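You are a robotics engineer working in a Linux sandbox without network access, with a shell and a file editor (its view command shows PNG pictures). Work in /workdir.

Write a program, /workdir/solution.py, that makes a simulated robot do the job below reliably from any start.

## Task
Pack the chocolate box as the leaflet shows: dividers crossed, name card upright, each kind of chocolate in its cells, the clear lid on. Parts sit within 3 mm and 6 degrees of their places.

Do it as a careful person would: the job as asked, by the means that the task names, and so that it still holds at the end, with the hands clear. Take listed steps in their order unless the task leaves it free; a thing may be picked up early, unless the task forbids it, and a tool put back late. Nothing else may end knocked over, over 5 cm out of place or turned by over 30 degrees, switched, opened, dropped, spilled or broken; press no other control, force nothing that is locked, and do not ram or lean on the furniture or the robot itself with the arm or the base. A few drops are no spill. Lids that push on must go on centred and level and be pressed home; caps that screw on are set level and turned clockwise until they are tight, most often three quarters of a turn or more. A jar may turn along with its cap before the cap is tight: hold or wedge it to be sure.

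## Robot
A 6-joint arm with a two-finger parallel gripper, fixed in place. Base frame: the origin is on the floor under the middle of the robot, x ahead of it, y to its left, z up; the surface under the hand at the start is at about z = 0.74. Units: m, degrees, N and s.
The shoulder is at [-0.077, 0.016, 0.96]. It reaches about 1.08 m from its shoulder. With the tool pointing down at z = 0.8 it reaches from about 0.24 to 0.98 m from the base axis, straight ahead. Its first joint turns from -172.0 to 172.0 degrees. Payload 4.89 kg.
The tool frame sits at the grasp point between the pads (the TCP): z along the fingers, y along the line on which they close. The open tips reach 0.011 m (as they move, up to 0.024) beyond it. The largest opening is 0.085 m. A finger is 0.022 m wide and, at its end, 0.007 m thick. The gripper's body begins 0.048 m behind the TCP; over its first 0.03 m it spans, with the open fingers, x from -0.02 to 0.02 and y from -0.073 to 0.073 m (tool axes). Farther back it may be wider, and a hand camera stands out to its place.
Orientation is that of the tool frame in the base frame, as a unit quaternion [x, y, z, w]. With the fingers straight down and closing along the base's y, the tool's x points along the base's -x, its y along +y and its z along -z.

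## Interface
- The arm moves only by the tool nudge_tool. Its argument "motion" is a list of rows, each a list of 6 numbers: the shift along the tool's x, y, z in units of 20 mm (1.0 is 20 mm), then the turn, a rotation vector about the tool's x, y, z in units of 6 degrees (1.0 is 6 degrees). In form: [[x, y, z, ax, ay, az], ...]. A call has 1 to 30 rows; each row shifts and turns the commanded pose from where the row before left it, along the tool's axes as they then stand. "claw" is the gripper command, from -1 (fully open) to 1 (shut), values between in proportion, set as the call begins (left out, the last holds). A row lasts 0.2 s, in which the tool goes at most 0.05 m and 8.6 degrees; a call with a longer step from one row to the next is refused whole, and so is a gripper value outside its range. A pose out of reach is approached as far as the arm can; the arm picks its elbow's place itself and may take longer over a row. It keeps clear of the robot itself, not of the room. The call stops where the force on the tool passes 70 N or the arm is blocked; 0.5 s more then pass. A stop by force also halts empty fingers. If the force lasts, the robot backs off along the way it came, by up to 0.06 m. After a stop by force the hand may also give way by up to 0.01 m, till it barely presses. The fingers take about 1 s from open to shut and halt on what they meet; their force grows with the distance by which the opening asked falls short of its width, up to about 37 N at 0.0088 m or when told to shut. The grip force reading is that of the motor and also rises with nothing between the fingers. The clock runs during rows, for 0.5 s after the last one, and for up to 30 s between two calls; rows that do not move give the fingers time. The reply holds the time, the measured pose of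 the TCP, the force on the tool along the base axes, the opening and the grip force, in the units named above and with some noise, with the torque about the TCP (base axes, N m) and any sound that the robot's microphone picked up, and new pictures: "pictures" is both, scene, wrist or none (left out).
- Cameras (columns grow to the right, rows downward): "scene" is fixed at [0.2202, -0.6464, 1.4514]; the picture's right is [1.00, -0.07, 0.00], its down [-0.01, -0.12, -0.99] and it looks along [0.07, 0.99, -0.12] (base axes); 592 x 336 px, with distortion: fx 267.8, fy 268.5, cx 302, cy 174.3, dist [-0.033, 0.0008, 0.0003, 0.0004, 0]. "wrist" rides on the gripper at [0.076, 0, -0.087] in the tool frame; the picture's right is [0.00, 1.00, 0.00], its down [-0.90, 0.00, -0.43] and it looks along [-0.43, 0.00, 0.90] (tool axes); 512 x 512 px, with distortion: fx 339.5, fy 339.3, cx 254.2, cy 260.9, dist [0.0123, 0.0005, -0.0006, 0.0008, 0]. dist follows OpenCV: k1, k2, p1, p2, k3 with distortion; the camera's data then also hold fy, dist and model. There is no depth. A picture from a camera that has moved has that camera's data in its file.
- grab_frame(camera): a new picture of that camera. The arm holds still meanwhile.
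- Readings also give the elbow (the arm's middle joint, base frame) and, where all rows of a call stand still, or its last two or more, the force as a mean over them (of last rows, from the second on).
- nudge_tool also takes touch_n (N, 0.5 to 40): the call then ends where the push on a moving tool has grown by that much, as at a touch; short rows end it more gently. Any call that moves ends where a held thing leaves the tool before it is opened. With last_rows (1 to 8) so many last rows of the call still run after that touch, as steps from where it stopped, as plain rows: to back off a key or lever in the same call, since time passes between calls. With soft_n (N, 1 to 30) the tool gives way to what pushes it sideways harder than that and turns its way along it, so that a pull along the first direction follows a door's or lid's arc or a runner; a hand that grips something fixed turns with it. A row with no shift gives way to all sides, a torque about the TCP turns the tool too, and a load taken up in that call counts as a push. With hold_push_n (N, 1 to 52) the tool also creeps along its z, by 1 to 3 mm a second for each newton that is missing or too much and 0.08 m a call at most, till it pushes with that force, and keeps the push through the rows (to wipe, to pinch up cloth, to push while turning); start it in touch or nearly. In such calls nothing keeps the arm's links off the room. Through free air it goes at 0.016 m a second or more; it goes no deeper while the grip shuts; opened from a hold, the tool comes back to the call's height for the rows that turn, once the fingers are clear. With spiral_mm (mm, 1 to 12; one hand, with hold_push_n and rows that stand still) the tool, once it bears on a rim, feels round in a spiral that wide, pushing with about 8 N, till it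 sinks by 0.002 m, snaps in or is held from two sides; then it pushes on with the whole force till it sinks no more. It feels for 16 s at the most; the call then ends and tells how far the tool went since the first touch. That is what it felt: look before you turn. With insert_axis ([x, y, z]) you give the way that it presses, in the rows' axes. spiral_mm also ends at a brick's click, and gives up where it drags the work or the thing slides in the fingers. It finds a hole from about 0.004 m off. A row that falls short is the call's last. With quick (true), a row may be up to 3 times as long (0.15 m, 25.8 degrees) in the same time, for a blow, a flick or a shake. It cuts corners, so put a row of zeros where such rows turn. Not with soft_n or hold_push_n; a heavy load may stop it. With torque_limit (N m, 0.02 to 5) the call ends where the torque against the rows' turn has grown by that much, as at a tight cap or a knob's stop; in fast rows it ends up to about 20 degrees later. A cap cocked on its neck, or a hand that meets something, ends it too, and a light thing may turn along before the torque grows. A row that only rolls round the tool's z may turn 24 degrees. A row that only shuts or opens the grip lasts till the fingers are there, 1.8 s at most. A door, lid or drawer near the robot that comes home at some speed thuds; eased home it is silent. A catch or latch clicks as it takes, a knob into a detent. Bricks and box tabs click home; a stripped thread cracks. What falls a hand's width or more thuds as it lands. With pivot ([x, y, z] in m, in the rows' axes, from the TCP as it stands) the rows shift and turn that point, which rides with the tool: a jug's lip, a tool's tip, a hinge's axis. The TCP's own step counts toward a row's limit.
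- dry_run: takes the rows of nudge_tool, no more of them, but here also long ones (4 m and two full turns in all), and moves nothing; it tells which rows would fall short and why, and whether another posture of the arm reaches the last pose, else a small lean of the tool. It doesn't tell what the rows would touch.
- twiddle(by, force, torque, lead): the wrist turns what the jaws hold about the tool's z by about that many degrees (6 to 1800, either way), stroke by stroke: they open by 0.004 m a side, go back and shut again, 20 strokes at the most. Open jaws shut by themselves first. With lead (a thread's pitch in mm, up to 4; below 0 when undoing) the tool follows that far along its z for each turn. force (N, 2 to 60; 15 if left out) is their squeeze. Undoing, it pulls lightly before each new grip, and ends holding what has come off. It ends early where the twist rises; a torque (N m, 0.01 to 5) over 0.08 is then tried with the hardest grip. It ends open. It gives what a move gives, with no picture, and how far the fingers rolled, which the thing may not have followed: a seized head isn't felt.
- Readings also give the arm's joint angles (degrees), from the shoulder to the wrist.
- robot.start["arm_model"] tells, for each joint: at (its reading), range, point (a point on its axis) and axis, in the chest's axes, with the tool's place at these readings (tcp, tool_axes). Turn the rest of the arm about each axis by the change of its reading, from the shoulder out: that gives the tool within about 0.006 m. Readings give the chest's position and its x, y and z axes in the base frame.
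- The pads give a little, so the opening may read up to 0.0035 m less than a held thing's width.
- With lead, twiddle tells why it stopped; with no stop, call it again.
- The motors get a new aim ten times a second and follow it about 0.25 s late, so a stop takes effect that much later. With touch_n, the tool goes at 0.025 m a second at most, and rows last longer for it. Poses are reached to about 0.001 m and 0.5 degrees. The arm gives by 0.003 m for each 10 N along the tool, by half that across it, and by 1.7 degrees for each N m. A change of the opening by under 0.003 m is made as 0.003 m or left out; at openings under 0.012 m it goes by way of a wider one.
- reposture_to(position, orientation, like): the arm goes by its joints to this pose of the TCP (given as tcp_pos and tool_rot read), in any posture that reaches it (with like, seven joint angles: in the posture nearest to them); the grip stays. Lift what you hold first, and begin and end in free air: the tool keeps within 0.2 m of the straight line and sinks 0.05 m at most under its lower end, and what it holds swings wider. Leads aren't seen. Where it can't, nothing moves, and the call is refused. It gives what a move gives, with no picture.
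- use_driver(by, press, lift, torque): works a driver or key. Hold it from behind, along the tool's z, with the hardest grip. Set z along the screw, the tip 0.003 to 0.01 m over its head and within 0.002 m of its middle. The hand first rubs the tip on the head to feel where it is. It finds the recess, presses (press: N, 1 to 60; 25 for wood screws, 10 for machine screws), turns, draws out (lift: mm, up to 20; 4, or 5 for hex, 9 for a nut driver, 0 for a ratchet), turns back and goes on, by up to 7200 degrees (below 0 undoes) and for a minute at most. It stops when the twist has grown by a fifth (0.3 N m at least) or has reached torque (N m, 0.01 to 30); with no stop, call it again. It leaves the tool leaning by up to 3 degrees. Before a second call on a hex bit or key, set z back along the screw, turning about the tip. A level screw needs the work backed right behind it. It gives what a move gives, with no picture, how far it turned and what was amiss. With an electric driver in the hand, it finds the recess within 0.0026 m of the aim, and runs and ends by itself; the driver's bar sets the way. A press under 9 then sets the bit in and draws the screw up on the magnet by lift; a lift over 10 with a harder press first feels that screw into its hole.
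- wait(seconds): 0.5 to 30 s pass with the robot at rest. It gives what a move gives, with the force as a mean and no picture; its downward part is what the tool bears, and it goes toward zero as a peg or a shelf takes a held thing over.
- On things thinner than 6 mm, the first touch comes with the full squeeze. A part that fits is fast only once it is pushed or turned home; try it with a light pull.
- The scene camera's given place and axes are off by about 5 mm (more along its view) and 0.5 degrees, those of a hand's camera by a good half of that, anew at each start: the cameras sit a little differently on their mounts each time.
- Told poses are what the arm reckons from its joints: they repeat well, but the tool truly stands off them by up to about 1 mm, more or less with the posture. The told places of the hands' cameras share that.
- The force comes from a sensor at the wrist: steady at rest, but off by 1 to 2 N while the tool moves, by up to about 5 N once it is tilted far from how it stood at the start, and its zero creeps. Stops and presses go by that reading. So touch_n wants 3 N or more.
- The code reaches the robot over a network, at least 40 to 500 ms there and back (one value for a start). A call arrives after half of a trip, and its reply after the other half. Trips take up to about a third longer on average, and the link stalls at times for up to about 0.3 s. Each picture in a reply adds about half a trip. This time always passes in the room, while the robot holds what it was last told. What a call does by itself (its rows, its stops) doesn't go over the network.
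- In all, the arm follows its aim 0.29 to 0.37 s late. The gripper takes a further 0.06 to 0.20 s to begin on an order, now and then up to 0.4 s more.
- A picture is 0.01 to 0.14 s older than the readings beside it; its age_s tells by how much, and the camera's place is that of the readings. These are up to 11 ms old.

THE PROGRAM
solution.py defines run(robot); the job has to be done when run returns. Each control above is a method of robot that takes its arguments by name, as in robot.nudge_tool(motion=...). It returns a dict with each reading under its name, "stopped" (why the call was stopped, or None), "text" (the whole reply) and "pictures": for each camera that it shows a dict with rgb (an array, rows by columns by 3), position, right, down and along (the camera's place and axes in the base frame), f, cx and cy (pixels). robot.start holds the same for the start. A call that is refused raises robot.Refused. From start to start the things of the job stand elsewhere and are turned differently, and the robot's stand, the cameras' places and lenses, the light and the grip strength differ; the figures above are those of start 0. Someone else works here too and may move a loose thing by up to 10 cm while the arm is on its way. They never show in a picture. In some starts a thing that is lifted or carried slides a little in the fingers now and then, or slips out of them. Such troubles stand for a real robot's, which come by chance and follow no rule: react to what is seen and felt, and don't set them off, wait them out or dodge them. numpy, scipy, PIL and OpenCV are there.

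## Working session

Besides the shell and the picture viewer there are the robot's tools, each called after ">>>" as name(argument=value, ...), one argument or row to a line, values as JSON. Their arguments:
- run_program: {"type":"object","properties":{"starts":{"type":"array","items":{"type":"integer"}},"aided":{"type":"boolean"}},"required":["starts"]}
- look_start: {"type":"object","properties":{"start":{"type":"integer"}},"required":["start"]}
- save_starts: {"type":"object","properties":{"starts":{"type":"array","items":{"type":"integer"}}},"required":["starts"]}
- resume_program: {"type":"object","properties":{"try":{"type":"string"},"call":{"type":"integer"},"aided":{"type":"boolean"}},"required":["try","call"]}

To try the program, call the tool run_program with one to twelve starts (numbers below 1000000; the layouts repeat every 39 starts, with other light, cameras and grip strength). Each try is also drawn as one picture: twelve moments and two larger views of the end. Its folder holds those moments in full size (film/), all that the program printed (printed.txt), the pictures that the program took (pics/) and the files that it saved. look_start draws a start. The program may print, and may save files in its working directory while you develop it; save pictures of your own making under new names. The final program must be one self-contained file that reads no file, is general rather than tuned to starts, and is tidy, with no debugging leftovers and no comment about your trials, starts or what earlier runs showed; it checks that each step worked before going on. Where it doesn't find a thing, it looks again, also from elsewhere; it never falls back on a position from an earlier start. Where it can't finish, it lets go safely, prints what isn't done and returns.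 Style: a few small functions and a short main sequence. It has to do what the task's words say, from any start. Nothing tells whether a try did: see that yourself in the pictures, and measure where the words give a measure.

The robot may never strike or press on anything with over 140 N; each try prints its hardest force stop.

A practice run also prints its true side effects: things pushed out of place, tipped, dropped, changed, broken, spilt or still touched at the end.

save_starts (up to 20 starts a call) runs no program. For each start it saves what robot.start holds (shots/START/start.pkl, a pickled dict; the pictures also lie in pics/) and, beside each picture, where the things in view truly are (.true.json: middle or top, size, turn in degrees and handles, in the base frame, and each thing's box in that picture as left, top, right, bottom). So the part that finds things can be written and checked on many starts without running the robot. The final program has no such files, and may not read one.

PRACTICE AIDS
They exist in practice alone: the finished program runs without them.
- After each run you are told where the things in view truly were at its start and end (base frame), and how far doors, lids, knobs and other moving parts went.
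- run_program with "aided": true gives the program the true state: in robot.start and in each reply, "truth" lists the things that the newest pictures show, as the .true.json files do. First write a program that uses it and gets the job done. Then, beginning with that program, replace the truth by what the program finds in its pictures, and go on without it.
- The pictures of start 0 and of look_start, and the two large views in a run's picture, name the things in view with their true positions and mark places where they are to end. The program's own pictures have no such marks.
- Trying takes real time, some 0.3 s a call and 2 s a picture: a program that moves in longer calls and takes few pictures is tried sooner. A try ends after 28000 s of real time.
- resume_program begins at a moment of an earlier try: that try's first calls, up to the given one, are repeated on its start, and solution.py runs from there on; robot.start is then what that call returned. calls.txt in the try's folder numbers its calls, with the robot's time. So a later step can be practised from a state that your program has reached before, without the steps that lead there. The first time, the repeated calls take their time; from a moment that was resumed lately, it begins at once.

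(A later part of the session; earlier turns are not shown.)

```bash
cd /workdir && ls && wc -l src/*.py && cat src/f_pack.py
```

```text
build.py
cal1.py
cb.py
ch.py
col.py
cov.py
crop.py
dv.py
e1.py
e2.py
e3.py
e4.py
ed.py
gain.py
geo.py
ic.py
jv.py
lg.sh
lib0.py
m1.py
mm.py
mont.py
pics
runs
s39.py
sh.sh
shapefit.py
shots
solution.py
src
start0
sv.py
t1.py
t10.py
t11.py
t12.py
t13.py
t14.py
t15.py
t16.py
t17.py
t18.py
t19.py
t2.py
t20.py
t21.py
t22.py
t23.py
t24.py
t25.py
t26.py
t27.py
t28.py
t29.py
t3.py
t4.py
t5.py
t6.py
t7.py
t8.py
t9.py
tmp
tt.py
vis.py
  594 src/a_core.py
  127 src/b_find.py
  148 src/c_parts.py
  122 src/d_sweets.py
  150 src/e_scene.py
  256 src/f_pack.py
   88 src/g_lid.py
  236 src/h_fallen.py
   39 src/y_main.py
   46 src/zdev.py
 1806 total
# ---------------------------------------------------------------- chocolates: moving them

def inspect(hand, scene, spot):
    """Look at a chocolate from two sides; returns its pose."""
    hand.grip(0.085)
    place, kind = spot.place, spot.kind
    scene.visited.append(place)
    for distance in (0.33, 0.15) if spot.score < 0.6 else (0.15,):
        views = [hand.look_at(place, distance, bearing(place) + turn * DEG, 30 * DEG) for turn in (30, -30)]
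        scene.note(spot_chocolates(views, place, 0.16), place, 0.05)
        near = [each.place for each in scene.loose if each.kind is kind and norm(each.place - place) < 0.02]
        if not near:
            raise Trouble(f"no {kind.name} is where one seemed to be")
        place = near[0]
    frame, match = lie_of(views, kind, place)
    if match < 0.45:
        raise Trouble(f"it is unclear how the {kind.name} lies")
    return frame


def plan_direct(scene, cell, frame):
    """The best grip that takes an upright chocolate straight to its cell: (tool, hold), merit."""
    kind, options = cell.kind, []
    for lean in np.array([0, -8, 8, -16, 16, -24, 24]) * DEG:
        hold = holding(kind.straight - 0.007, 0, lean)
        tool, merit = scene.easiest(kind.spun(frame), hold, kind.size + 0.007)
        ease = scene.easiest(kind.spun(raised(scene.box.pose @ cell.place, 0.005)), hold, kind.size + 0.004)[1]
        options.append(((tool, hold), merit + min(ease, 1) - 12 * abs(lean)))
    return best_of(options)


def plan_regrip(scene, kind, frame, place):
    """The best grip for setting a chocolate down at a place, upright if that can be: (tool, hold, last tool), merit."""
    options, tilts = [], ((0, 0), (12, 1), (-12, 1), (24, 2.5), (-24, 2.5), (90, 9), (-90, 9))
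    for lean in np.arange(-180, 180, 8) * DEG:
        hold = holding(kind.straight / 2, 0, lean)
        tool, merit = scene.easiest(kind.spun(frame), hold, kind.size + 0.007)
        for tilt, cost in tilts if tool is not None else ():
            lying = pose(turn=(0, tilt * DEG, 0))
            ends = [level(*place[:2], TABLE - lowest(kind, lying), turn * DEG) @ lying for turn in range(0, 360, 30)]
            end, ease = scene.easiest(ends, hold, kind.size + 0.007)
            if end is not None:
                options.append(((tool, hold, end), merit + ease - cost + 3 * abs(tool[2, 2]) + 3 * abs(end[2, 2])))
    if not options:
        raise Trouble(f"the {kind.name} is out of reach")
    return best_of(options)


def pick_chocolate(hand, scene, kind, frame, tool, hold):
    """Take a chocolate, after a last look from just above it; returns its pose in the tool's frame."""
    scene.tried.append(tool)
    hand.grip(kind.size + 0.007)
    hand.travel(within_reach(raised(tool, 0.035)))
    view = hand.look()
    shift, match = fit([view], kind.shape, kind.edge, lambda n, _: pose((*n, 0)) @ frame, (0.003, 0.003), (8, 4, 3))
    if match < 0.35 or norm(shift) > 0.005:
        raise Trouble(f"the {kind.name} has moved")
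    tool = pose((*shift, 0)) @ tool
    hand.move(raised(tool, 0.022), step=0.006)
    if hand.lower(tool) > 0.006:
        raise Trouble(f"the fingers met something beside the {kind.name}")
    if hand.state["stopped"]:
        hand.rise(0.001)
    hand.take(kind.name, kind.size - 0.005, kind.size + 0.005)
    hold = pose((inv(hand.pose) @ tool)[:3, 3] * (1, 0, 1)) @ hold
    scene.loose = [each for each in scene.loose if norm((each.place - put(frame, MIDDLE[:3, 3]))[:2]) > 0.018]
    hand.rise(0.03)
    return hold


def move_aside(hand, scene, kind, frame):
    """Set a chocolate down on a free patch of table, upright if one grip can do that; returns its spot."""
    place = scene.clear_patch(hand, frame[:3, 3])
    (tool, hold, end), _ = plan_regrip(scene, kind, frame, place)
    hand.set_down(end @ hold @ inv(pick_chocolate(hand, scene, kind, frame, tool, hold)))
    scene.loose.append(Spot(kind, np.r_[place[:2], TABLE + 0.017], 1))
    return scene.loose[-1]


def fetch(hand, scene, cell):
    """Take a chocolate for a cell, upright; returns its pose in the tool's frame."""
    kind = cell.kind
    spot = scene.likeliest(kind)[0]
    for _ in range(4):
        frame = inspect(hand, scene, spot)
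        grip, merit = plan_direct(scene, cell, frame) if tilt_of(frame) < DEG else (None, -np.inf)
        if merit > -4:
            return pick_chocolate(hand, scene, kind, frame, *grip)
        spot = move_aside(hand, scene, kind, frame)
    raise Trouble(f"the {kind.name} will not stand upright")


def set_in_cell(hand, scene, cell, hold):
    """Lower a held chocolate until the fingertips are just above the dividers, and open them a little."""
    box, kind = scene.box, cell.kind
    end = scene.easiest(kind.spun(raised(box.pose @ cell.place, 0.005)), hold, kind.size + 0.004)[0]
    if end is None:
        raise Trouble("the box is out of reach")
    way = inv(box.pose) @ raised(end, TABLE + 0.0237 - put(end, hand_points(kind.size))[:, 2].min())
    hover(hand, box, raised(way, 0.035))
    hand.move(raised(box.pose @ way, 0.025), step=0.01)
    if hand.lower(box.pose @ way) > 0.005:
        raise Trouble(f"the {kind.name} does not go into its cell")
    hand.let_go(0.005)
    cell.filled = True


def fit_upright(views, kind, frame):
    """How far from a pose in the box a chocolate stands, and how well an upright one fits the pictures."""
    colour, top = kind.top
    return fit(views, [top], colour, lambda n, _: frame @ level(*n, 0), (0.006, 0.006), (8, 4, 3))


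def in_cell(view, box, cell):
    shift, match = fit_upright([view], cell.kind, box.pose @ cell.place)
    return match > 0.55 and norm(shift) < 0.0024


def densest(chart, wanted):
    """The wanted place of a chart round which a chocolate's breadth holds most of the colour, and that share."""
    chart.share *= wanted
    _, most, _, at = cv2.minMaxLoc(chart.around(0, 0.012))
    return chart.points[at[::-1]], most


def find_stray(view, scene):
    """The kind, the place and the colour of a chocolate that lies in the box but not in a filled cell, or None."""
    finds = []
    for kind in KINDS:
        chart = Chart([view], kind.boxed, raised(scene.box.pose, 0.024)[:3, 3], 0.11, 0.001)
        local = put(inv(scene.box.pose), chart.points)[..., :2]
        wanted = (np.abs(local - (0, -0.009)) < (0.084, 0.059)).all(-1)
        for cell in [each for each in scene.cells if each.filled]:
            wanted &= norm(local - cell.place[:2, 3], axis=-1) > (0.018 if cell.kind is kind else 0.014)
        place, share = densest(chart, wanted)
        finds.append(((kind, place, kind.boxed), share))
    stray, share = best_of(finds)
    return stray if share > 0.35 else None


def find_on_top(hand, scene, kind):
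    """The place of a chocolate that lies on the others, the lid or the rack, and the colour that shows it there."""
    packed = [put(cell.place, kind.shape[0]) for cell in scene.cells if cell.filled and cell.kind is kind]
    tops = ((scene.box, kind.boxed, packed, (80, 60), 0.034, 0.055),
            (scene.lid, kind.colour, LID, (88, 72), 0.05, 0),
            (scene.rack, kind.boxed, [], (45, 97), 0.026, 0))
    for thing, colour, known, half_sides, height, aside in tops:
        ahead = bearing(thing.pose[:3, 3])
        view = hand.look_at(put(thing.pose, (0, aside, 0)), 0.27, ahead + wrap(yaw_of(thing.pose) - ahead, np.pi))
        view.hidden |= view.covered(known, thing.pose, 3)
        chart = Chart([view], colour, raised(thing.pose, height)[:3, 3], 0.12, 0.001)
        place, share = densest(chart, covers(thing.pose, chart.points, half_sides))
        if share > 0.55:
            return place, colour
    raise Trouble(f"no {kind.name} is to be seen")


def middle_of(views, colour, place):
    """The point near a place round which the pictures together show most of a colour."""
    peaks = []
    for height in np.arange(0.016, max(0.048, place[2] - TABLE + 0.008), 0.002):
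        charts = [Chart([view], colour, np.r_[place[:2], TABLE + height], 0.045, 0.0015) for view in views]
        near = ramp(norm((charts[0].points - place)[..., :2], axis=-1), 0.03, 0.014)
        total = sum(chart.around(0, radius) for chart in charts for radius in (0.012, 0.016))
        _, most, _, at = cv2.minMaxLoc(near * total)
        peaks.append((charts[0].points[at[::-1]], most))
    return best_of(peaks)[0]


def centre_in_cell(hand, box, cell):
    """Bring a chocolate to the middle of its cell by closing the fingers loosely round it, both ways."""
    for turn in (0, np.pi / 2):
        tool = handiest(box.pose @ cell.place, holding(0.0125, turn, 0))
        hand.grip(cell.kind.size + 0.008)
        hand.travel(raised(tool, 0.03))
        hand.skim(tool)
        hand.grip(0.026 if cell.kind is PINK else cell.kind.size + 0.001)
        hand.let_go(0.005)
    cell.filled = True


def lift_out(hand, scene, kind, middle, patch):
    """Take a chocolate by what shows of it above the dividers, and set it on a patch of table."""
    frames = [level(*middle, turn * DEG) for turn in range(0, 360, 10)]
    within_walls = [each for each in frames if covers(scene.box.pose, put(each, block((11, 24, 0))), (80, 64)).all()]
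    hold = holding(max(-0.006, TABLE + 0.02 - middle[2]), 0, 0)
    deep, merit = scene.easiest(within_walls, hold, 0.034)
    tool, _ = best_of([scene.easiest(frames, hold, 0.034), (deep, merit + 3)])
    if tool is None:
        raise Trouble("the box is out of reach")
    scene.tried.append(tool)
    hand.grip(0.034)
    hand.travel(raised(tool, 0.03))
    hand.skim(tool)
    hand.take(kind.name, 0.012, 0.033)
    hand.rise(0.03)
    hand.set_down(pose((*(patch - tool[:3, 3])[:2], 0)) @ raised(tool, TABLE + 0.015 - middle[2]), 0.012)
    scene.loose.append(Spot(kind, np.r_[patch[:2], TABLE + 0.017], 0.7))


def clear_stray(hand, scene, kind, place, colour):
    """Take a stray chocolate back to the table; if it stands in a cell of its kind, first try to centre it."""
    patch, box, card = scene.clear_patch(hand, place), scene.box, scene.parts[-1]
    views = [hand.look_at(place, 0.17, bearing(place) + turn * DEG, 20 * DEG) for turn in (-90, 0, 90)]
    for view in views:
        view.hidden |= view.covered(card.shape, card.rest)
    middle, homes = middle_of(views, colour, place), []
    shift, match = fit_upright(views, kind, level(*middle[:2], TABLE + FLOOR))
    if match > 0.6 and covers(box.pose, middle, (84, 68)):
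        middle = np.r_[middle[:2] + shift, TABLE + 0.02]
        homes = [cell for cell in scene.cells if cell.kind is kind and covers(box.pose @ cell.place, middle, (4, 4))]
    scene.visited.append(middle)
    if homes and scene.visits(middle) % 2:
        centre_in_cell(hand, box, homes[0])
    else:
        lift_out(hand, scene, kind, middle, patch)


def review(hand, scene):
    """Check every filled cell, with a second and a third look if need be; returns a picture of the box."""
    box = scene.box
    hand.grip(0.085)
    view = seek(hand, box)
    for cell in [each for each in scene.cells if each.filled and not in_cell(view, box, each)]:
        place = put(box.pose @ cell.place, (0, 0, 0.02))
        looks = (hand.look_at(place, 0.2, bearing(place) + turn * DEG, 8 * DEG) for turn in (0, 60))
        cell.filled = any(in_cell(each, box, cell) for each in looks)
    return view


def fill_cell(hand, scene, cell):
    """Fill a cell from the table; a chocolate that is missing there is looked for on top of things."""
    if scene.likeliest(cell.kind)[1] < 0.62:
        scene.survey(hand)
    if scene.likeliest(cell.kind)[0] is None:
        clear_stray(hand, scene, cell.kind, *find_on_top(hand, scene, cell.kind))
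    else:
        set_in_cell(hand, scene, cell, fetch(hand, scene, cell))


def pack_chocolates(hand, scene):
    """Fill the cells from the back to the front, putting right whatever lies amiss."""
    card = scene.parts[-1]
    for _ in scene.rounds:
        view = review(hand, scene)
        stray, empty = find_stray(view, scene), [cell for cell in scene.cells if not cell.filled]
        if not in_place(view, card, scene.box):
            card.trail, card.fitted = hand.trail if card.fitted else card.trail, False
            fit_part(hand, scene, card)
        elif stray:
            clear_stray(hand, scene, *stray)
        elif empty:
            fill_cell(hand, scene, empty[0])
        else:
            return
    raise Defeat("the chocolates do not stay in their cells")
```

```bash
cd /workdir && cat src/a_core.py
```

```text
"""Pack the chocolate box in the leaflet's order: dividers, name card, chocolates, lid.

Lengths are in metres and angles in radians; poses are 4 x 4 matrices in the base frame.
The box's frame has x along its length and y toward the name card.
"""
from itertools import cycle, product

import cv2
import numpy as np
from numpy.linalg import inv, norm
from scipy.optimize import least_squares
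from scipy.spatial import Delaunay
from scipy.spatial.transform import Rotation

MM, DEG = 0.001, np.pi / 180
TABLE = 0.74
STILL = [0.0] * 6
AXIS = np.array([0.06, 0.0, 0.96])
ARM, SIDESTEP, LINK, WRIST = 0.817, 0.134, 0.1, 0.242
MOST_STRETCH, MOST_ROLL = 0.985, 160 * DEG
CARRY = TABLE + 0.115


class Trouble(Exception):
    """A step did not work."""


class Slip(Trouble):
    """What the fingers held has left them."""


class Defeat(Exception):
    """A step has gone wrong too often to go on with it."""


# ---------------------------------------------------------------- geometry

def pose(place=(0, 0, 0), turn=(0, 0, 0)):
    matrix = np.eye(4)
    matrix[:3, :3] = cv2.Rodrigues(np.array(turn, float))[0]
    matrix[:3, 3] = place
    return matrix


def level(x, y, z, yaw=0.0):
    return pose((x, y, z), (0, 0, yaw))


def tool_pose(place, heading, lean=0.0):
    """Fingers down, the camera looking toward `heading`; a positive lean tips it back, and lifts it."""
    return pose(place, (0, 0, heading)) @ pose(turn=(0, np.pi + lean, 0))


def put(frame, points):
    return np.asarray(points) @ frame[:3, :3].T + frame[:3, 3]


def raised(frame, height):
    return pose((0, 0, height)) @ frame


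def wrap(angle, period=2 * np.pi):
    return (angle + period / 2) % period - period / 2


def yaw_of(frame):
    return np.arctan2(frame[1, 0], frame[0, 0])


def heading_of(tool):
    return np.arctan2(-tool[0, 1], tool[1, 1])


def tilt_of(frame):
    return np.arccos(np.clip(frame[2, 2], -1, 1))


def rotation_between(first, second):
    return Rotation.from_matrix(first[:3, :3].T @ second[:3, :3]).as_rotvec()


def covers(frame, place, half_sides):
    """Whether a place lies within a rectangle round a frame, whose half sides are in mm."""
    return (np.abs(put(inv(frame), place)[..., :2]) < np.array(half_sides) * MM).all(-1)


def block(*levels):
    """Corners of a convex solid from its (half length, half width, height) levels in mm."""
    return np.array([(i * a, j * b, z) for a, b, z in levels for i in (-1, 1) for j in (-1, 1)]) * MM


def turned(*levels):
    """Corners of a round solid from its (radius, height) levels in mm."""
    angles = np.arange(20) * np.pi / 10
    return np.array([(r * np.cos(t), r * np.sin(t), z) for r, z in levels for t in angles]) * MM


# ---------------------------------------------------------------- colours

def ramp(value, low, high):
    return np.clip((value - low) / (high - low), 0, 1)


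def tones(colour):
    """Redness, yellowness and lightness, all zero on the grey table."""
    red, green, blue = np.moveaxis(np.log(np.maximum(colour, 0) + 0.04), -1, 0)
    return red - green, green - blue, red


def crimson(red, yellow, light):
    return ramp(red - yellow, 0.2, 0.9)


def maroon(red, yellow, light):
    return np.maximum(crimson(red, yellow, light), 0.8 * ramp(red, 0.12, 0.3) * ramp(light, 0, -0.4))


def scarlet(red, yellow, light):
    return crimson(red, yellow, light) * ramp(red + light, 0.6, 1.2)


def berry(red, yellow, light):
    return ramp(red - yellow, 0.2, 0.45)


def gold(red, yellow, light):
    return ramp(yellow - 1.3 * red, 0.02, 0.2) * ramp(yellow, 0.15, 0.3)


def warm(red, yellow, light):
    return ramp(yellow, 0.1, 0.28)


def ivory(red, yellow, light):
    return np.clip(light + 2.5 * np.minimum(yellow, 0.2) - 4 * np.maximum(red - 0.08, 0), -0.8, 1)


def cream(red, yellow, light):
    return ramp(yellow, 0.05, 0.14) * ramp(red, 0.34, 0.2) * ramp(light - red, -0.45, -0.1)


def paper(red, yellow, light):
    return ramp(light, 0.15, 0.45) * ramp(np.hypot(red, yellow), 0.25, 0.15)


def pale(red, yellow, light):
    tinted = np.maximum(ramp(yellow, 0.03, 0.09), ramp(light, 0.3, 0.45))
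    return tinted * ramp(light - red, -0.8, -0.25) * ramp(yellow, 0.36, 0.22) * ramp(red, 0.4, 0.25)


def plain(red, yellow, light):
    return ramp(np.hypot(red, yellow), 0.22, 0.13) * ramp(light, -1.1, -0.8)


def bare(red, yellow, light):
    return ramp(np.hypot(red, yellow), 0.18, 0.1) * ramp(np.abs(light + 0.1), 0.4, 0.2)


def rosy(red, yellow, light):
    return ramp(red - yellow, 0.15, 0.4) * ramp(light - red, -0.9, -0.5)


def brown(red, yellow, light):
    return ramp(red + yellow, 0.17, 0.4) * ramp(yellow, 0.0, 0.09) * ramp(red, 0.08, 0.18)


def black(red, yellow, light):
    return ramp(light - red, -0.35, -0.75) * ramp(yellow, 0.32, 0.2)


def sooty(red, yellow, light):
    return ramp(red - yellow, 0.5, 0.3) * ramp(light, -0.2, -0.45) * ramp(yellow, 0.25, 0.15)


def tawny(red, yellow, light):
    return ramp(yellow, 0.08, 0.2) * ramp(red, 0.24, 0.34) * ramp(yellow - red, 0.1, 0) * ramp(light, -0.8, -0.5)


def sombre(red, yellow, light):
    return np.minimum(red, 0.3) + np.clip(np.minimum(red, 0.3) - light, -0.1, 2) - 1.5 * ramp(red, 0.35, 0.8)


# ---------------------------------------------------------------- the hand

def finger_reach(width):
    return 0.0104 + np.sqrt(0.0572 ** 2 - (width / 2 - 0.0049) ** 2) - 0.043


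def hand_shape(width):
    """Convex pieces of the gripper in the tool frame."""
    inner, tip = width / 2 / MM, finger_reach(width) / MM
    finger = [(11, inner, inner + 7, tip), (11, inner, inner + 13, tip - 28), (11, inner, inner + 25, tip - 36)]
    links = [(14, inner, inner + 26, tip - 36), (20, 20, max(inner + 32, 64), -52), (20, 20, max(inner + 32, 64), -78)]
    pieces = [np.array([(i * x, side * y, z) for x, *span, z in piece for y in span for i in (-1, 1)]) * MM
              for piece in (finger, links) for side in (-1, 1)]
    return pieces + [block((20, 38, -55), (38, 45, -80), (38, 45, -150))]


def hand_points(width):
    """Points on the gripper, its camera and the wrist."""
    camera = put(pose((0.076, 0, -0.095)), block((14, 25, -14), (14, 25, 14)))
    points = [piece * (part, 1, 1) for piece in hand_shape(width) for part in (1, 0.5, 0)]
    across = [np.linspace(piece[i], piece[i + 2], 4)[1:3] for piece in hand_shape(width)[:2] for i in (0, 1)]
    return np.vstack(points + across + [camera, block((60, 60, -200), (60, 60, -290))])


def holding(height, turn, lean, width=0.02):
    """A thing's pose in the tool's frame when the fingertips are this high up its axis."""
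    return inv(tool_pose((0, 0, height), turn, lean) @ pose((0, 0, -finger_reach(width))))


class Hand:
    """Moves the tool, and keeps track of the commanded pose on which the rows build."""

    def __init__(self, robot):
        self.robot = robot
        self.state = robot.start
        self.aim = self.pose
        self.heading = self.joint_heading()
        self.mount = np.eye(4)
        self.held, self.origin, self.trail = 0.0, None, []

    @property
    def pose(self):
        return pose(self.state["tcp_pos"], Rotation.from_quat(self.state["tool_rot"]).as_rotvec())

    @property
    def width(self):
        return self.state["width"]

    def joint_heading(self):
        joints = self.state["joint angles"]
        rough = (joints[0] - joints[-1]) * DEG
        return rough + wrap(heading_of(self.aim) - rough)

    def path(self, goals, step):
        """Poses from the commanded one through the goals, a row apart, within the last joint's range."""
        poses, heading = [self.aim], self.heading
        for goal in goals:
            start, middle = poses[-1], arm_bearing(goal)
            swing = middle + wrap(heading_of(goal) - middle) - heading
            tip = rotation_between(start, level(0, 0, 0, -swing) @ goal)
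            shift = goal[:3, 3] - start[:3, 3]
            count = int(max(norm(shift) / step, (abs(swing) + norm(tip)) / (8 * DEG))) + 1
            for part in np.arange(1, count + 1) / count:
                poses.append(level(0, 0, 0, swing * part) @ start @ pose(turn=tip * part))
                poses[-1][:3, 3] = start[:3, 3] + shift * part
            heading += swing
        return poses

    def send(self, poses, **options):
        rows = [[*map(float, (inv(a) @ b)[:3, 3] / 0.02), *map(float, rotation_between(a, b) / (6 * DEG))]
                for a, b in zip(poses, poses[1:])]
        self.state = self.robot.nudge_tool(motion=rows, **options)
        self.follow(poses)
        if self.held:
            self.trail.append(self.aim[:3, 3])
        return self.state["stopped"]

    def move(self, *goals, step=0.035, **options):
        """Go through the goals; returns why the tool stopped early, or None."""
        poses = self.path(goals, step)
        for first in range(0, len(poses) - 1, 30):
            stopped = self.send(poses[first:first + 31], **options)
            self.check_hold()
            if stopped:
                return stopped
        return None

    def swivel(self, goal):
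        """Turn the tool on the spot by the shortest way, carrying on after a stop."""
        for _ in range(2):
            turn = rotation_between(self.aim, goal)
            if not self.send([self.aim @ pose(turn=turn * part) for part in np.linspace(0, 1, 17)]):
                return

    def travel(self, goal):
        """Up, across and down."""
        height = max(CARRY, self.aim[2, 3], goal[2, 3])
        over = [within_reach(raised(end, height - end[2, 3])) for end in (self.aim, goal)]
        near = norm(goal[:2, 3] - self.aim[:2, 3]) < 0.02 and norm(rotation_between(self.aim, goal)) < 10 * DEG
        stopped = self.move(*([] if near else over), goal)
        if stopped:
            raise Trouble(stopped)

    def follow(self, poses):
        """Bring the record of the commanded pose into line with a call's outcome."""
        now, self.aim = self.pose, poses[-1].copy()
        if self.state["stopped"]:
            steps = [a + (b - a) * part for a, b in zip(poses, poses[1:]) for part in np.linspace(0, 1, 60)]
            near = min(steps, key=lambda p: norm(p[:3, 3] - now[:3, 3]) + 0.05 * norm(p[:3, :3] - now[:3, :3]))
            self.aim = pose(near[:3, 3], Rotation.from_matrix(near[:3, :3]).as_rotvec())
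        miss, twist = now[:3, 3] - self.aim[:3, 3], rotation_between(self.aim, now)
        if norm(self.state["contact_force"]) < 4 or self.state["stopped"]:
            self.aim = self.aim @ pose(turn=twist * (1 if norm(twist) > 1.2 * DEG else 0.04))
            self.aim[:3, 3] += miss * (1 if norm(miss) > 2.5 * MM else 0.15)
        self.heading = self.joint_heading()

    def grip(self, width):
        self.held = 0.0
        if width < 0.085 or self.width < 0.083:
            self.robot.nudge_tool(motion=[STILL] * 3, claw=float(np.clip(1 - width / 0.0425, -1, 1)))
            self.state = self.robot.nudge_tool(motion=[STILL] * 2)

    def take(self, name, least, most):
        """Shut the fingers on a thing whose width lies between these."""
        self.grip(0)
        if not least < self.width < most:
            self.grip(self.width + 0.008)
            raise Trouble(f"the {name} is not between the fingers")
        self.held, self.origin, self.trail = self.width, self.aim, [self.aim[:3, 3]]

    def check_hold(self):
        if self.held and (self.width < self.held / 2 or "left the tool" in (self.state["stopped"] or "")):
            self.held = 0.0
            raise Slip("it slipped out of the fingers")

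    def let_go(self, opening=0.009):
        self.grip(self.width + opening)
        self.rise(0.035)

    def rise(self, height):
        self.move(within_reach(raised(self.aim, height)), step=0.009)

    def lower(self, goal, force=4, step=0.003):
        """Go down to a pose or to a touch; returns how high above the pose the tool is."""
        self.move(goal, step=step, touch_n=force)
        return self.pose[2, 3] - goal[2, 3]

    def skim(self, goal):
        """Go down to a pose, or to just above what the open fingers meet on the way."""
        self.lower(goal, step=0.002)
        if self.state["stopped"]:
            self.rise(0.0006)

    def set_down(self, goal, doubt=0.005):
        """Carry what is held to about this pose, feel for the surface under it and let go."""
        self.travel(within_reach(raised(goal, doubt + 0.015)))
        self.lower(raised(goal, -doubt), step=0.002)
        if not self.state["stopped"]:
            raise Trouble("there is nothing to set it down on")
        self.let_go()

    def press(self, force):
        self.state = self.robot.nudge_tool(motion=[STILL] * 8, hold_push_n=force)
        self.aim = self.pose

    def look_at(self, place, distance, heading=None, slant=20 * DEG):
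        """A picture with a place this far below the camera and `slant` ahead of it, leaning if it is far."""
        heading = bearing(place) if heading is None else heading
        back = pose((distance * np.tan(slant) - 0.076, 0, 0.087 - distance))
        options = [tool_pose(place, heading, lean * DEG) @ back for lean in (0, -8, 8, -16, 16, -24)]
        self.travel(within_reach(next(filter(reachable, options), min(options, key=stretch))))
        return self.look()

    def look(self):
        self.state = self.robot.nudge_tool(motion=[STILL] * 2, pictures="wrist")
        self.check_hold()
        return View(self.state["pictures"]["wrist"], self.mount, self.pose, self.width)


def bearing(place):
    """The direction of a place from the first joint's axis."""
    return np.arctan2(place[1] - AXIS[1], place[0] - AXIS[0])


def arm_bearing(tool):
    """The first joint's angle at this pose of the tool."""
    wrist = put(tool, (0, 0, -WRIST))
    return bearing(wrist) - np.arcsin(min(SIDESTEP / norm((wrist - AXIS)[:2]), 1))


def wrist_axes(tool):
    """The directions of the fourth and the fifth joint's axes at this pose."""
    across = level(0, 0, 0, arm_bearing(tool))[:3, 1]
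    link = np.cross(tool[:3, 2], across)
    return across, link / norm(link)


def stretch(tool):
    """How much of the arm's length this pose takes."""
    across, link = wrist_axes(tool)
    return norm(put(tool, (0, 0, -WRIST)) - LINK * link - SIDESTEP * across - AXIS) / ARM


def roll_of(tool):
    """How far the last joint is from its middle at this pose."""
    return np.arccos(np.clip(-tool[:3, 0] @ wrist_axes(tool)[1], -1, 1))


def in_range(place):
    return 0.3 < norm((place - AXIS)[:2]) < 1.15


def reachable(tool):
    return in_range(put(tool, (0, 0, -WRIST))) and stretch(tool) < MOST_STRETCH and roll_of(tool) < MOST_ROLL


def handiest(frame, hold):
    """The tool's pose that has a held thing at this frame or turned half round, whichever rolls the wrist less."""
    return min((frame @ level(0, 0, 0, turn) @ inv(hold) for turn in (0, np.pi)), key=roll_of)


def within_reach(tool):
    """The pose, drawn toward the robot or away from it as far as needed."""
    outward = pose(level(0, 0, 0, bearing(tool[:3, 3]))[:3, 0] * 0.005)
    while stretch(tool) > MOST_STRETCH:
        tool = inv(outward) @ tool
    while norm((put(tool, (0, 0, -WRIST)) - AXIS)[:2]) < 0.3:
        tool = outward @ tool
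    return tool


# ---------------------------------------------------------------- pictures

class View:
    """A white-balanced picture with its camera, and with the gripper masked out."""

    def __init__(self, picture, mount=np.eye(4), tool=None, width=0.085):
        rgb = picture["rgb"].astype(np.float32)
        bright = rgb.max(2)
        grey = (bright > 60) & (bright < 240) & (bright - rgb.min(2) < 0.22 * bright)
        self.colour = rgb / (np.median(rgb[grey], 0) if grey.mean() > 0.01 else 128)
        self.tones = tones(cv2.GaussianBlur(self.colour, (0, 0), 0.7))
        self.lens = np.array([[picture["f"], 0, picture["cx"]], [0, picture["fy"], picture["cy"]], [0, 0, 1]])
        self.dist = np.array(picture["dist"], float)
        axes = np.array([picture["right"], picture["down"], picture["along"]]).T
        self.told = pose(picture["position"], Rotation.from_matrix(axes).as_rotvec())
        self.mount, self.tool, self.width = mount, tool, width
        self.hidden = np.zeros(bright.shape, bool)
        if tool is not None:
            self.hidden = self.covered(hand_shape(width), tool, 6)

    @property
    def camera(self):
        return self.told @ self.mount

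    def pixels(self, points):
        local = put(inv(self.camera), points)
        depth = np.maximum(local[..., 2], 0.01)
        x, y = local[..., 0] / depth, local[..., 1] / depth
        k1, k2, p1, p2 = self.dist[:4]
        r = np.minimum(x * x + y * y, 3)
        gain = 1 + k1 * r + k2 * r * r
        bent = [x * gain + 2 * p1 * x * y + p2 * (r + 2 * x * x), y * gain + 2 * p2 * x * y + p1 * (r + 2 * y * y)]
        return np.stack(bent, -1) * self.lens[[0, 1], [0, 1]] + self.lens[:2, 2]

    def rays(self, pixels):
        flat = cv2.undistortPoints(np.array(pixels, float).reshape(-1, 1, 2), self.lens, self.dist)[:, 0]
        return np.c_[flat, np.ones(len(flat))] @ self.camera[:3, :3].T

    def on_plane(self, pixels, height):
        eye, rays = self.camera[:3, 3], self.rays(pixels)
        return eye + rays * ((height - eye[2]) / np.minimum(rays[:, 2:], -0.01))

    def sample(self, pixels):
        at = np.float32(pixels)
        return cv2.remap(self.colour, at[..., 0], at[..., 1], cv2.INTER_CUBIC, borderMode=cv2.BORDER_REPLICATE)

    def covered(self, shape, frame, margin=0):
        mask = np.zeros(self.colour.shape[:2], np.uint8)
        for piece in shape:
            cv2.fillConvexPoly(mask, cv2.convexHull(np.int32(self.pixels(put(frame, piece)).round())), 1)
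        return cv2.dilate(mask, disc(margin)) > 0

    def shows(self, pixels, border=5):
        rows, columns = self.hidden.shape
        inside = np.clip(pixels, border, [columns - 1 - border, rows - 1 - border])
        return (inside == pixels).all(-1) & ~self.hidden[np.int32(inside[..., 1]), np.int32(inside[..., 0])]


class Chart:
    """How much of a colour the pictures show on a level plane, seen from straight above."""

    def __init__(self, views, colour, middle, span, cell=0.003):
        steps = np.arange(-span, span, cell)
        self.cell, self.points = cell, middle + np.stack(np.meshgrid(steps, steps, [0]), -1)[:, :, 0]
        total, count = 0, 0
        for view in views:
            pixels = np.float32(view.pixels(self.points))
            rays = self.points - view.camera[:3, 3]
            weight = view.shows(pixels) * (rays[..., 2] / norm(rays, axis=2)) ** 10
            total = total + weight * cv2.remap(colour(*view.tones), pixels[..., 0], pixels[..., 1], cv2.INTER_LINEAR)
            count = count + weight
        self.share = np.float32(np.where(count > 0, total / np.maximum(count, 1e-12), 0.3))

    def around(self, inner, outer):
        """For each place: the colour's share in a ring round it."""
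        ring = disc(round(outer / self.cell))
        hole = round(inner / self.cell)
        ring = ring - np.pad(disc(hole), len(ring) // 2 - hole) * (hole > 0)
        return cv2.filter2D(self.share, -1, np.float32(ring / ring.sum()))

    def contrast(self, shape, yaw, margin):
        """For each place: the colour's share in the shape's footprint, less that in a margin round it."""
        half = int((max(norm(piece[:, :2], axis=1).max() for piece in shape) + margin) / self.cell) + 2
        inside = np.zeros((2 * half + 1,) * 2, np.uint8)
        for piece in shape:
            corners = (put(level(0, 0, 0, yaw), piece)[:, :2] / self.cell + half) * 16
            cv2.fillConvexPoly(inside, cv2.convexHull(np.int32(corners)), 1, shift=4)
        around = cv2.dilate(inside, disc(round(margin / self.cell))) - inside
        return cv2.filter2D(self.share, -1, np.float32(inside / inside.sum() - around / around.sum()))

    def best(self, shape, yaws, weight=1):
        """The level pose in which the shape stands out most, and by how much."""
        peaks = [(*cv2.minMaxLoc(self.contrast(shape, yaw, 0.012) * weight)[1::2], yaw) for yaw in yaws]
        score, at, yaw = max(peaks)
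        return level(*self.points[at[::-1]][:2], TABLE, yaw), score


def disc(radius):
    return cv2.getStructuringElement(cv2.MORPH_ELLIPSE, (2 * radius + 1,) * 2)


def silhouette(view, shape, frame, spacing=3, screens=()):
    """Points of a shape on its outline where no screen hides it, and the outward normals there in the picture."""
    hulls = []
    for piece in [*shape, *screens]:
        pixels = view.pixels(put(frame, piece))
        order = cv2.convexHull(np.float32(pixels), returnPoints=False)[:, 0]
        along = np.roll(pixels[order], -1, 0) - pixels[order]
        length = norm(along, axis=1) + 1e-9
        hulls.append((piece[order], pixels[order], along[:, ::-1] * (1, -1) / length[:, None], length))
    found = []
    for number, (corners, _, normals, length) in enumerate(hulls[:len(shape)]):
        ends = np.cumsum(np.minimum(length, 900))
        stations = np.arange(spacing / 2, ends[-1], spacing)
        side = np.searchsorted(ends, stations)
        back = (ends[side] - stations) / np.minimum(length, 900)[side]
        points = corners[side] * back[:, None] + np.roll(corners, -1, 0)[side] * (1 - back[:, None])
        pixels = view.pixels(put(frame, points))
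        keep = view.shows(pixels)
        for _, others, outward, _ in hulls[:number] + hulls[number + 1:]:
            keep &= (((pixels + 0.4 * normals[side])[:, None] - others) * outward).sum(2).max(1) > 0
        found.append(np.c_[points, normals[side]][keep])
    found = np.vstack(found)
    return found[:, :3], found[:, 3:]


def edges_near(view, pixels, normals, colour, reach):
    """Where the colour ends along each normal, to a fraction of a pixel, and whether it does."""
    steps = np.arange(-reach - 3, reach + 3.1, 0.5)
    profile = view.sample(pixels[:, None] + steps[:, None] * normals[:, None])
    score = colour(*tones(profile))
    drop = (score[:, :-6] + score[:, 1:-5] - score[:, 5:-1] - score[:, 6:])[:, 3:-3] / 2
    best = (drop - 0.1 * np.abs(steps[6:-6]) / reach).argmax(1) + 6
    window = profile[np.arange(len(pixels))[:, None], best[:, None] + np.arange(-5, 6)]
    inner, outer = window[:, :2].mean(1, keepdims=True), window[:, -2:].mean(1, keepdims=True)
    share = ((window - outer) * (inner - outer)).sum(2) / (((inner - outer) ** 2).sum(2) + 1e-6)
    found = pixels + normals * (steps[best] + (np.clip(share, -0.1, 1.1).sum(1) - 5.5) / 2)[:, None]
    return found, (drop.max(1) > 0.2) & view.shows(found)


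def fit(views, shape, colour, place, spread, reaches=(12, 6, 3, 3), screens=()):
    """Fit a shape's outline to the pictures.

    place(numbers, view) gives the shape's pose; the numbers start at zero and may stray by about
    `spread`. Returns the numbers and the share of the outline that lies on an edge.
    """
    numbers, spread = np.zeros(len(spread)), np.array(spread)
    for reach in reaches:
        marks, expected, scale = [], 0, max(0.5, reach / 5)
        for view in views:
            frame = place(numbers * spread, view)
            points, normals = silhouette(view, shape, frame, screens=screens)
            expected += len(points)
            if len(points):
                found, good = edges_near(view, view.pixels(put(frame, points)), normals, colour, reach)
                marks.append((view, points[good], normals[good], found[good]))

        def misses(trial):
            return np.concatenate([((view.pixels(put(place(trial * spread, view), points)) - found) * normals).sum(1)
                                   for view, points, normals, found in marks])

        def costs(trial):
            miss = misses(trial) / scale
            return np.r_[scale * np.sign(miss) * np.sqrt(np.log1p(miss ** 2)), 0.5 * trial]

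        if expected < 12:
            return numbers * spread, 0.0
        numbers = least_squares(costs, numbers, max_nfev=12).x
    slack = 3.0 if np.allclose(views[0].mount, np.eye(4)) else 1.3
    return numbers * spread, (np.abs(misses(numbers)) < slack).sum() / expected


def best_of(fits):
    return max(fits, key=lambda each: each[1])


def fit_level(views, shape, colour, guess, stray=0.01, **options):
    """The pose of a thing that stands on a level surface, and how well it fits, allowing for an error in height."""
    spread = (stray, stray, 0.0003, 10 * stray)
    (x, y, _, yaw), match = fit(views, shape, colour, lambda n, _: guess @ level(*n), spread, **options)
    return guess @ level(x, y, 0, yaw), match
```

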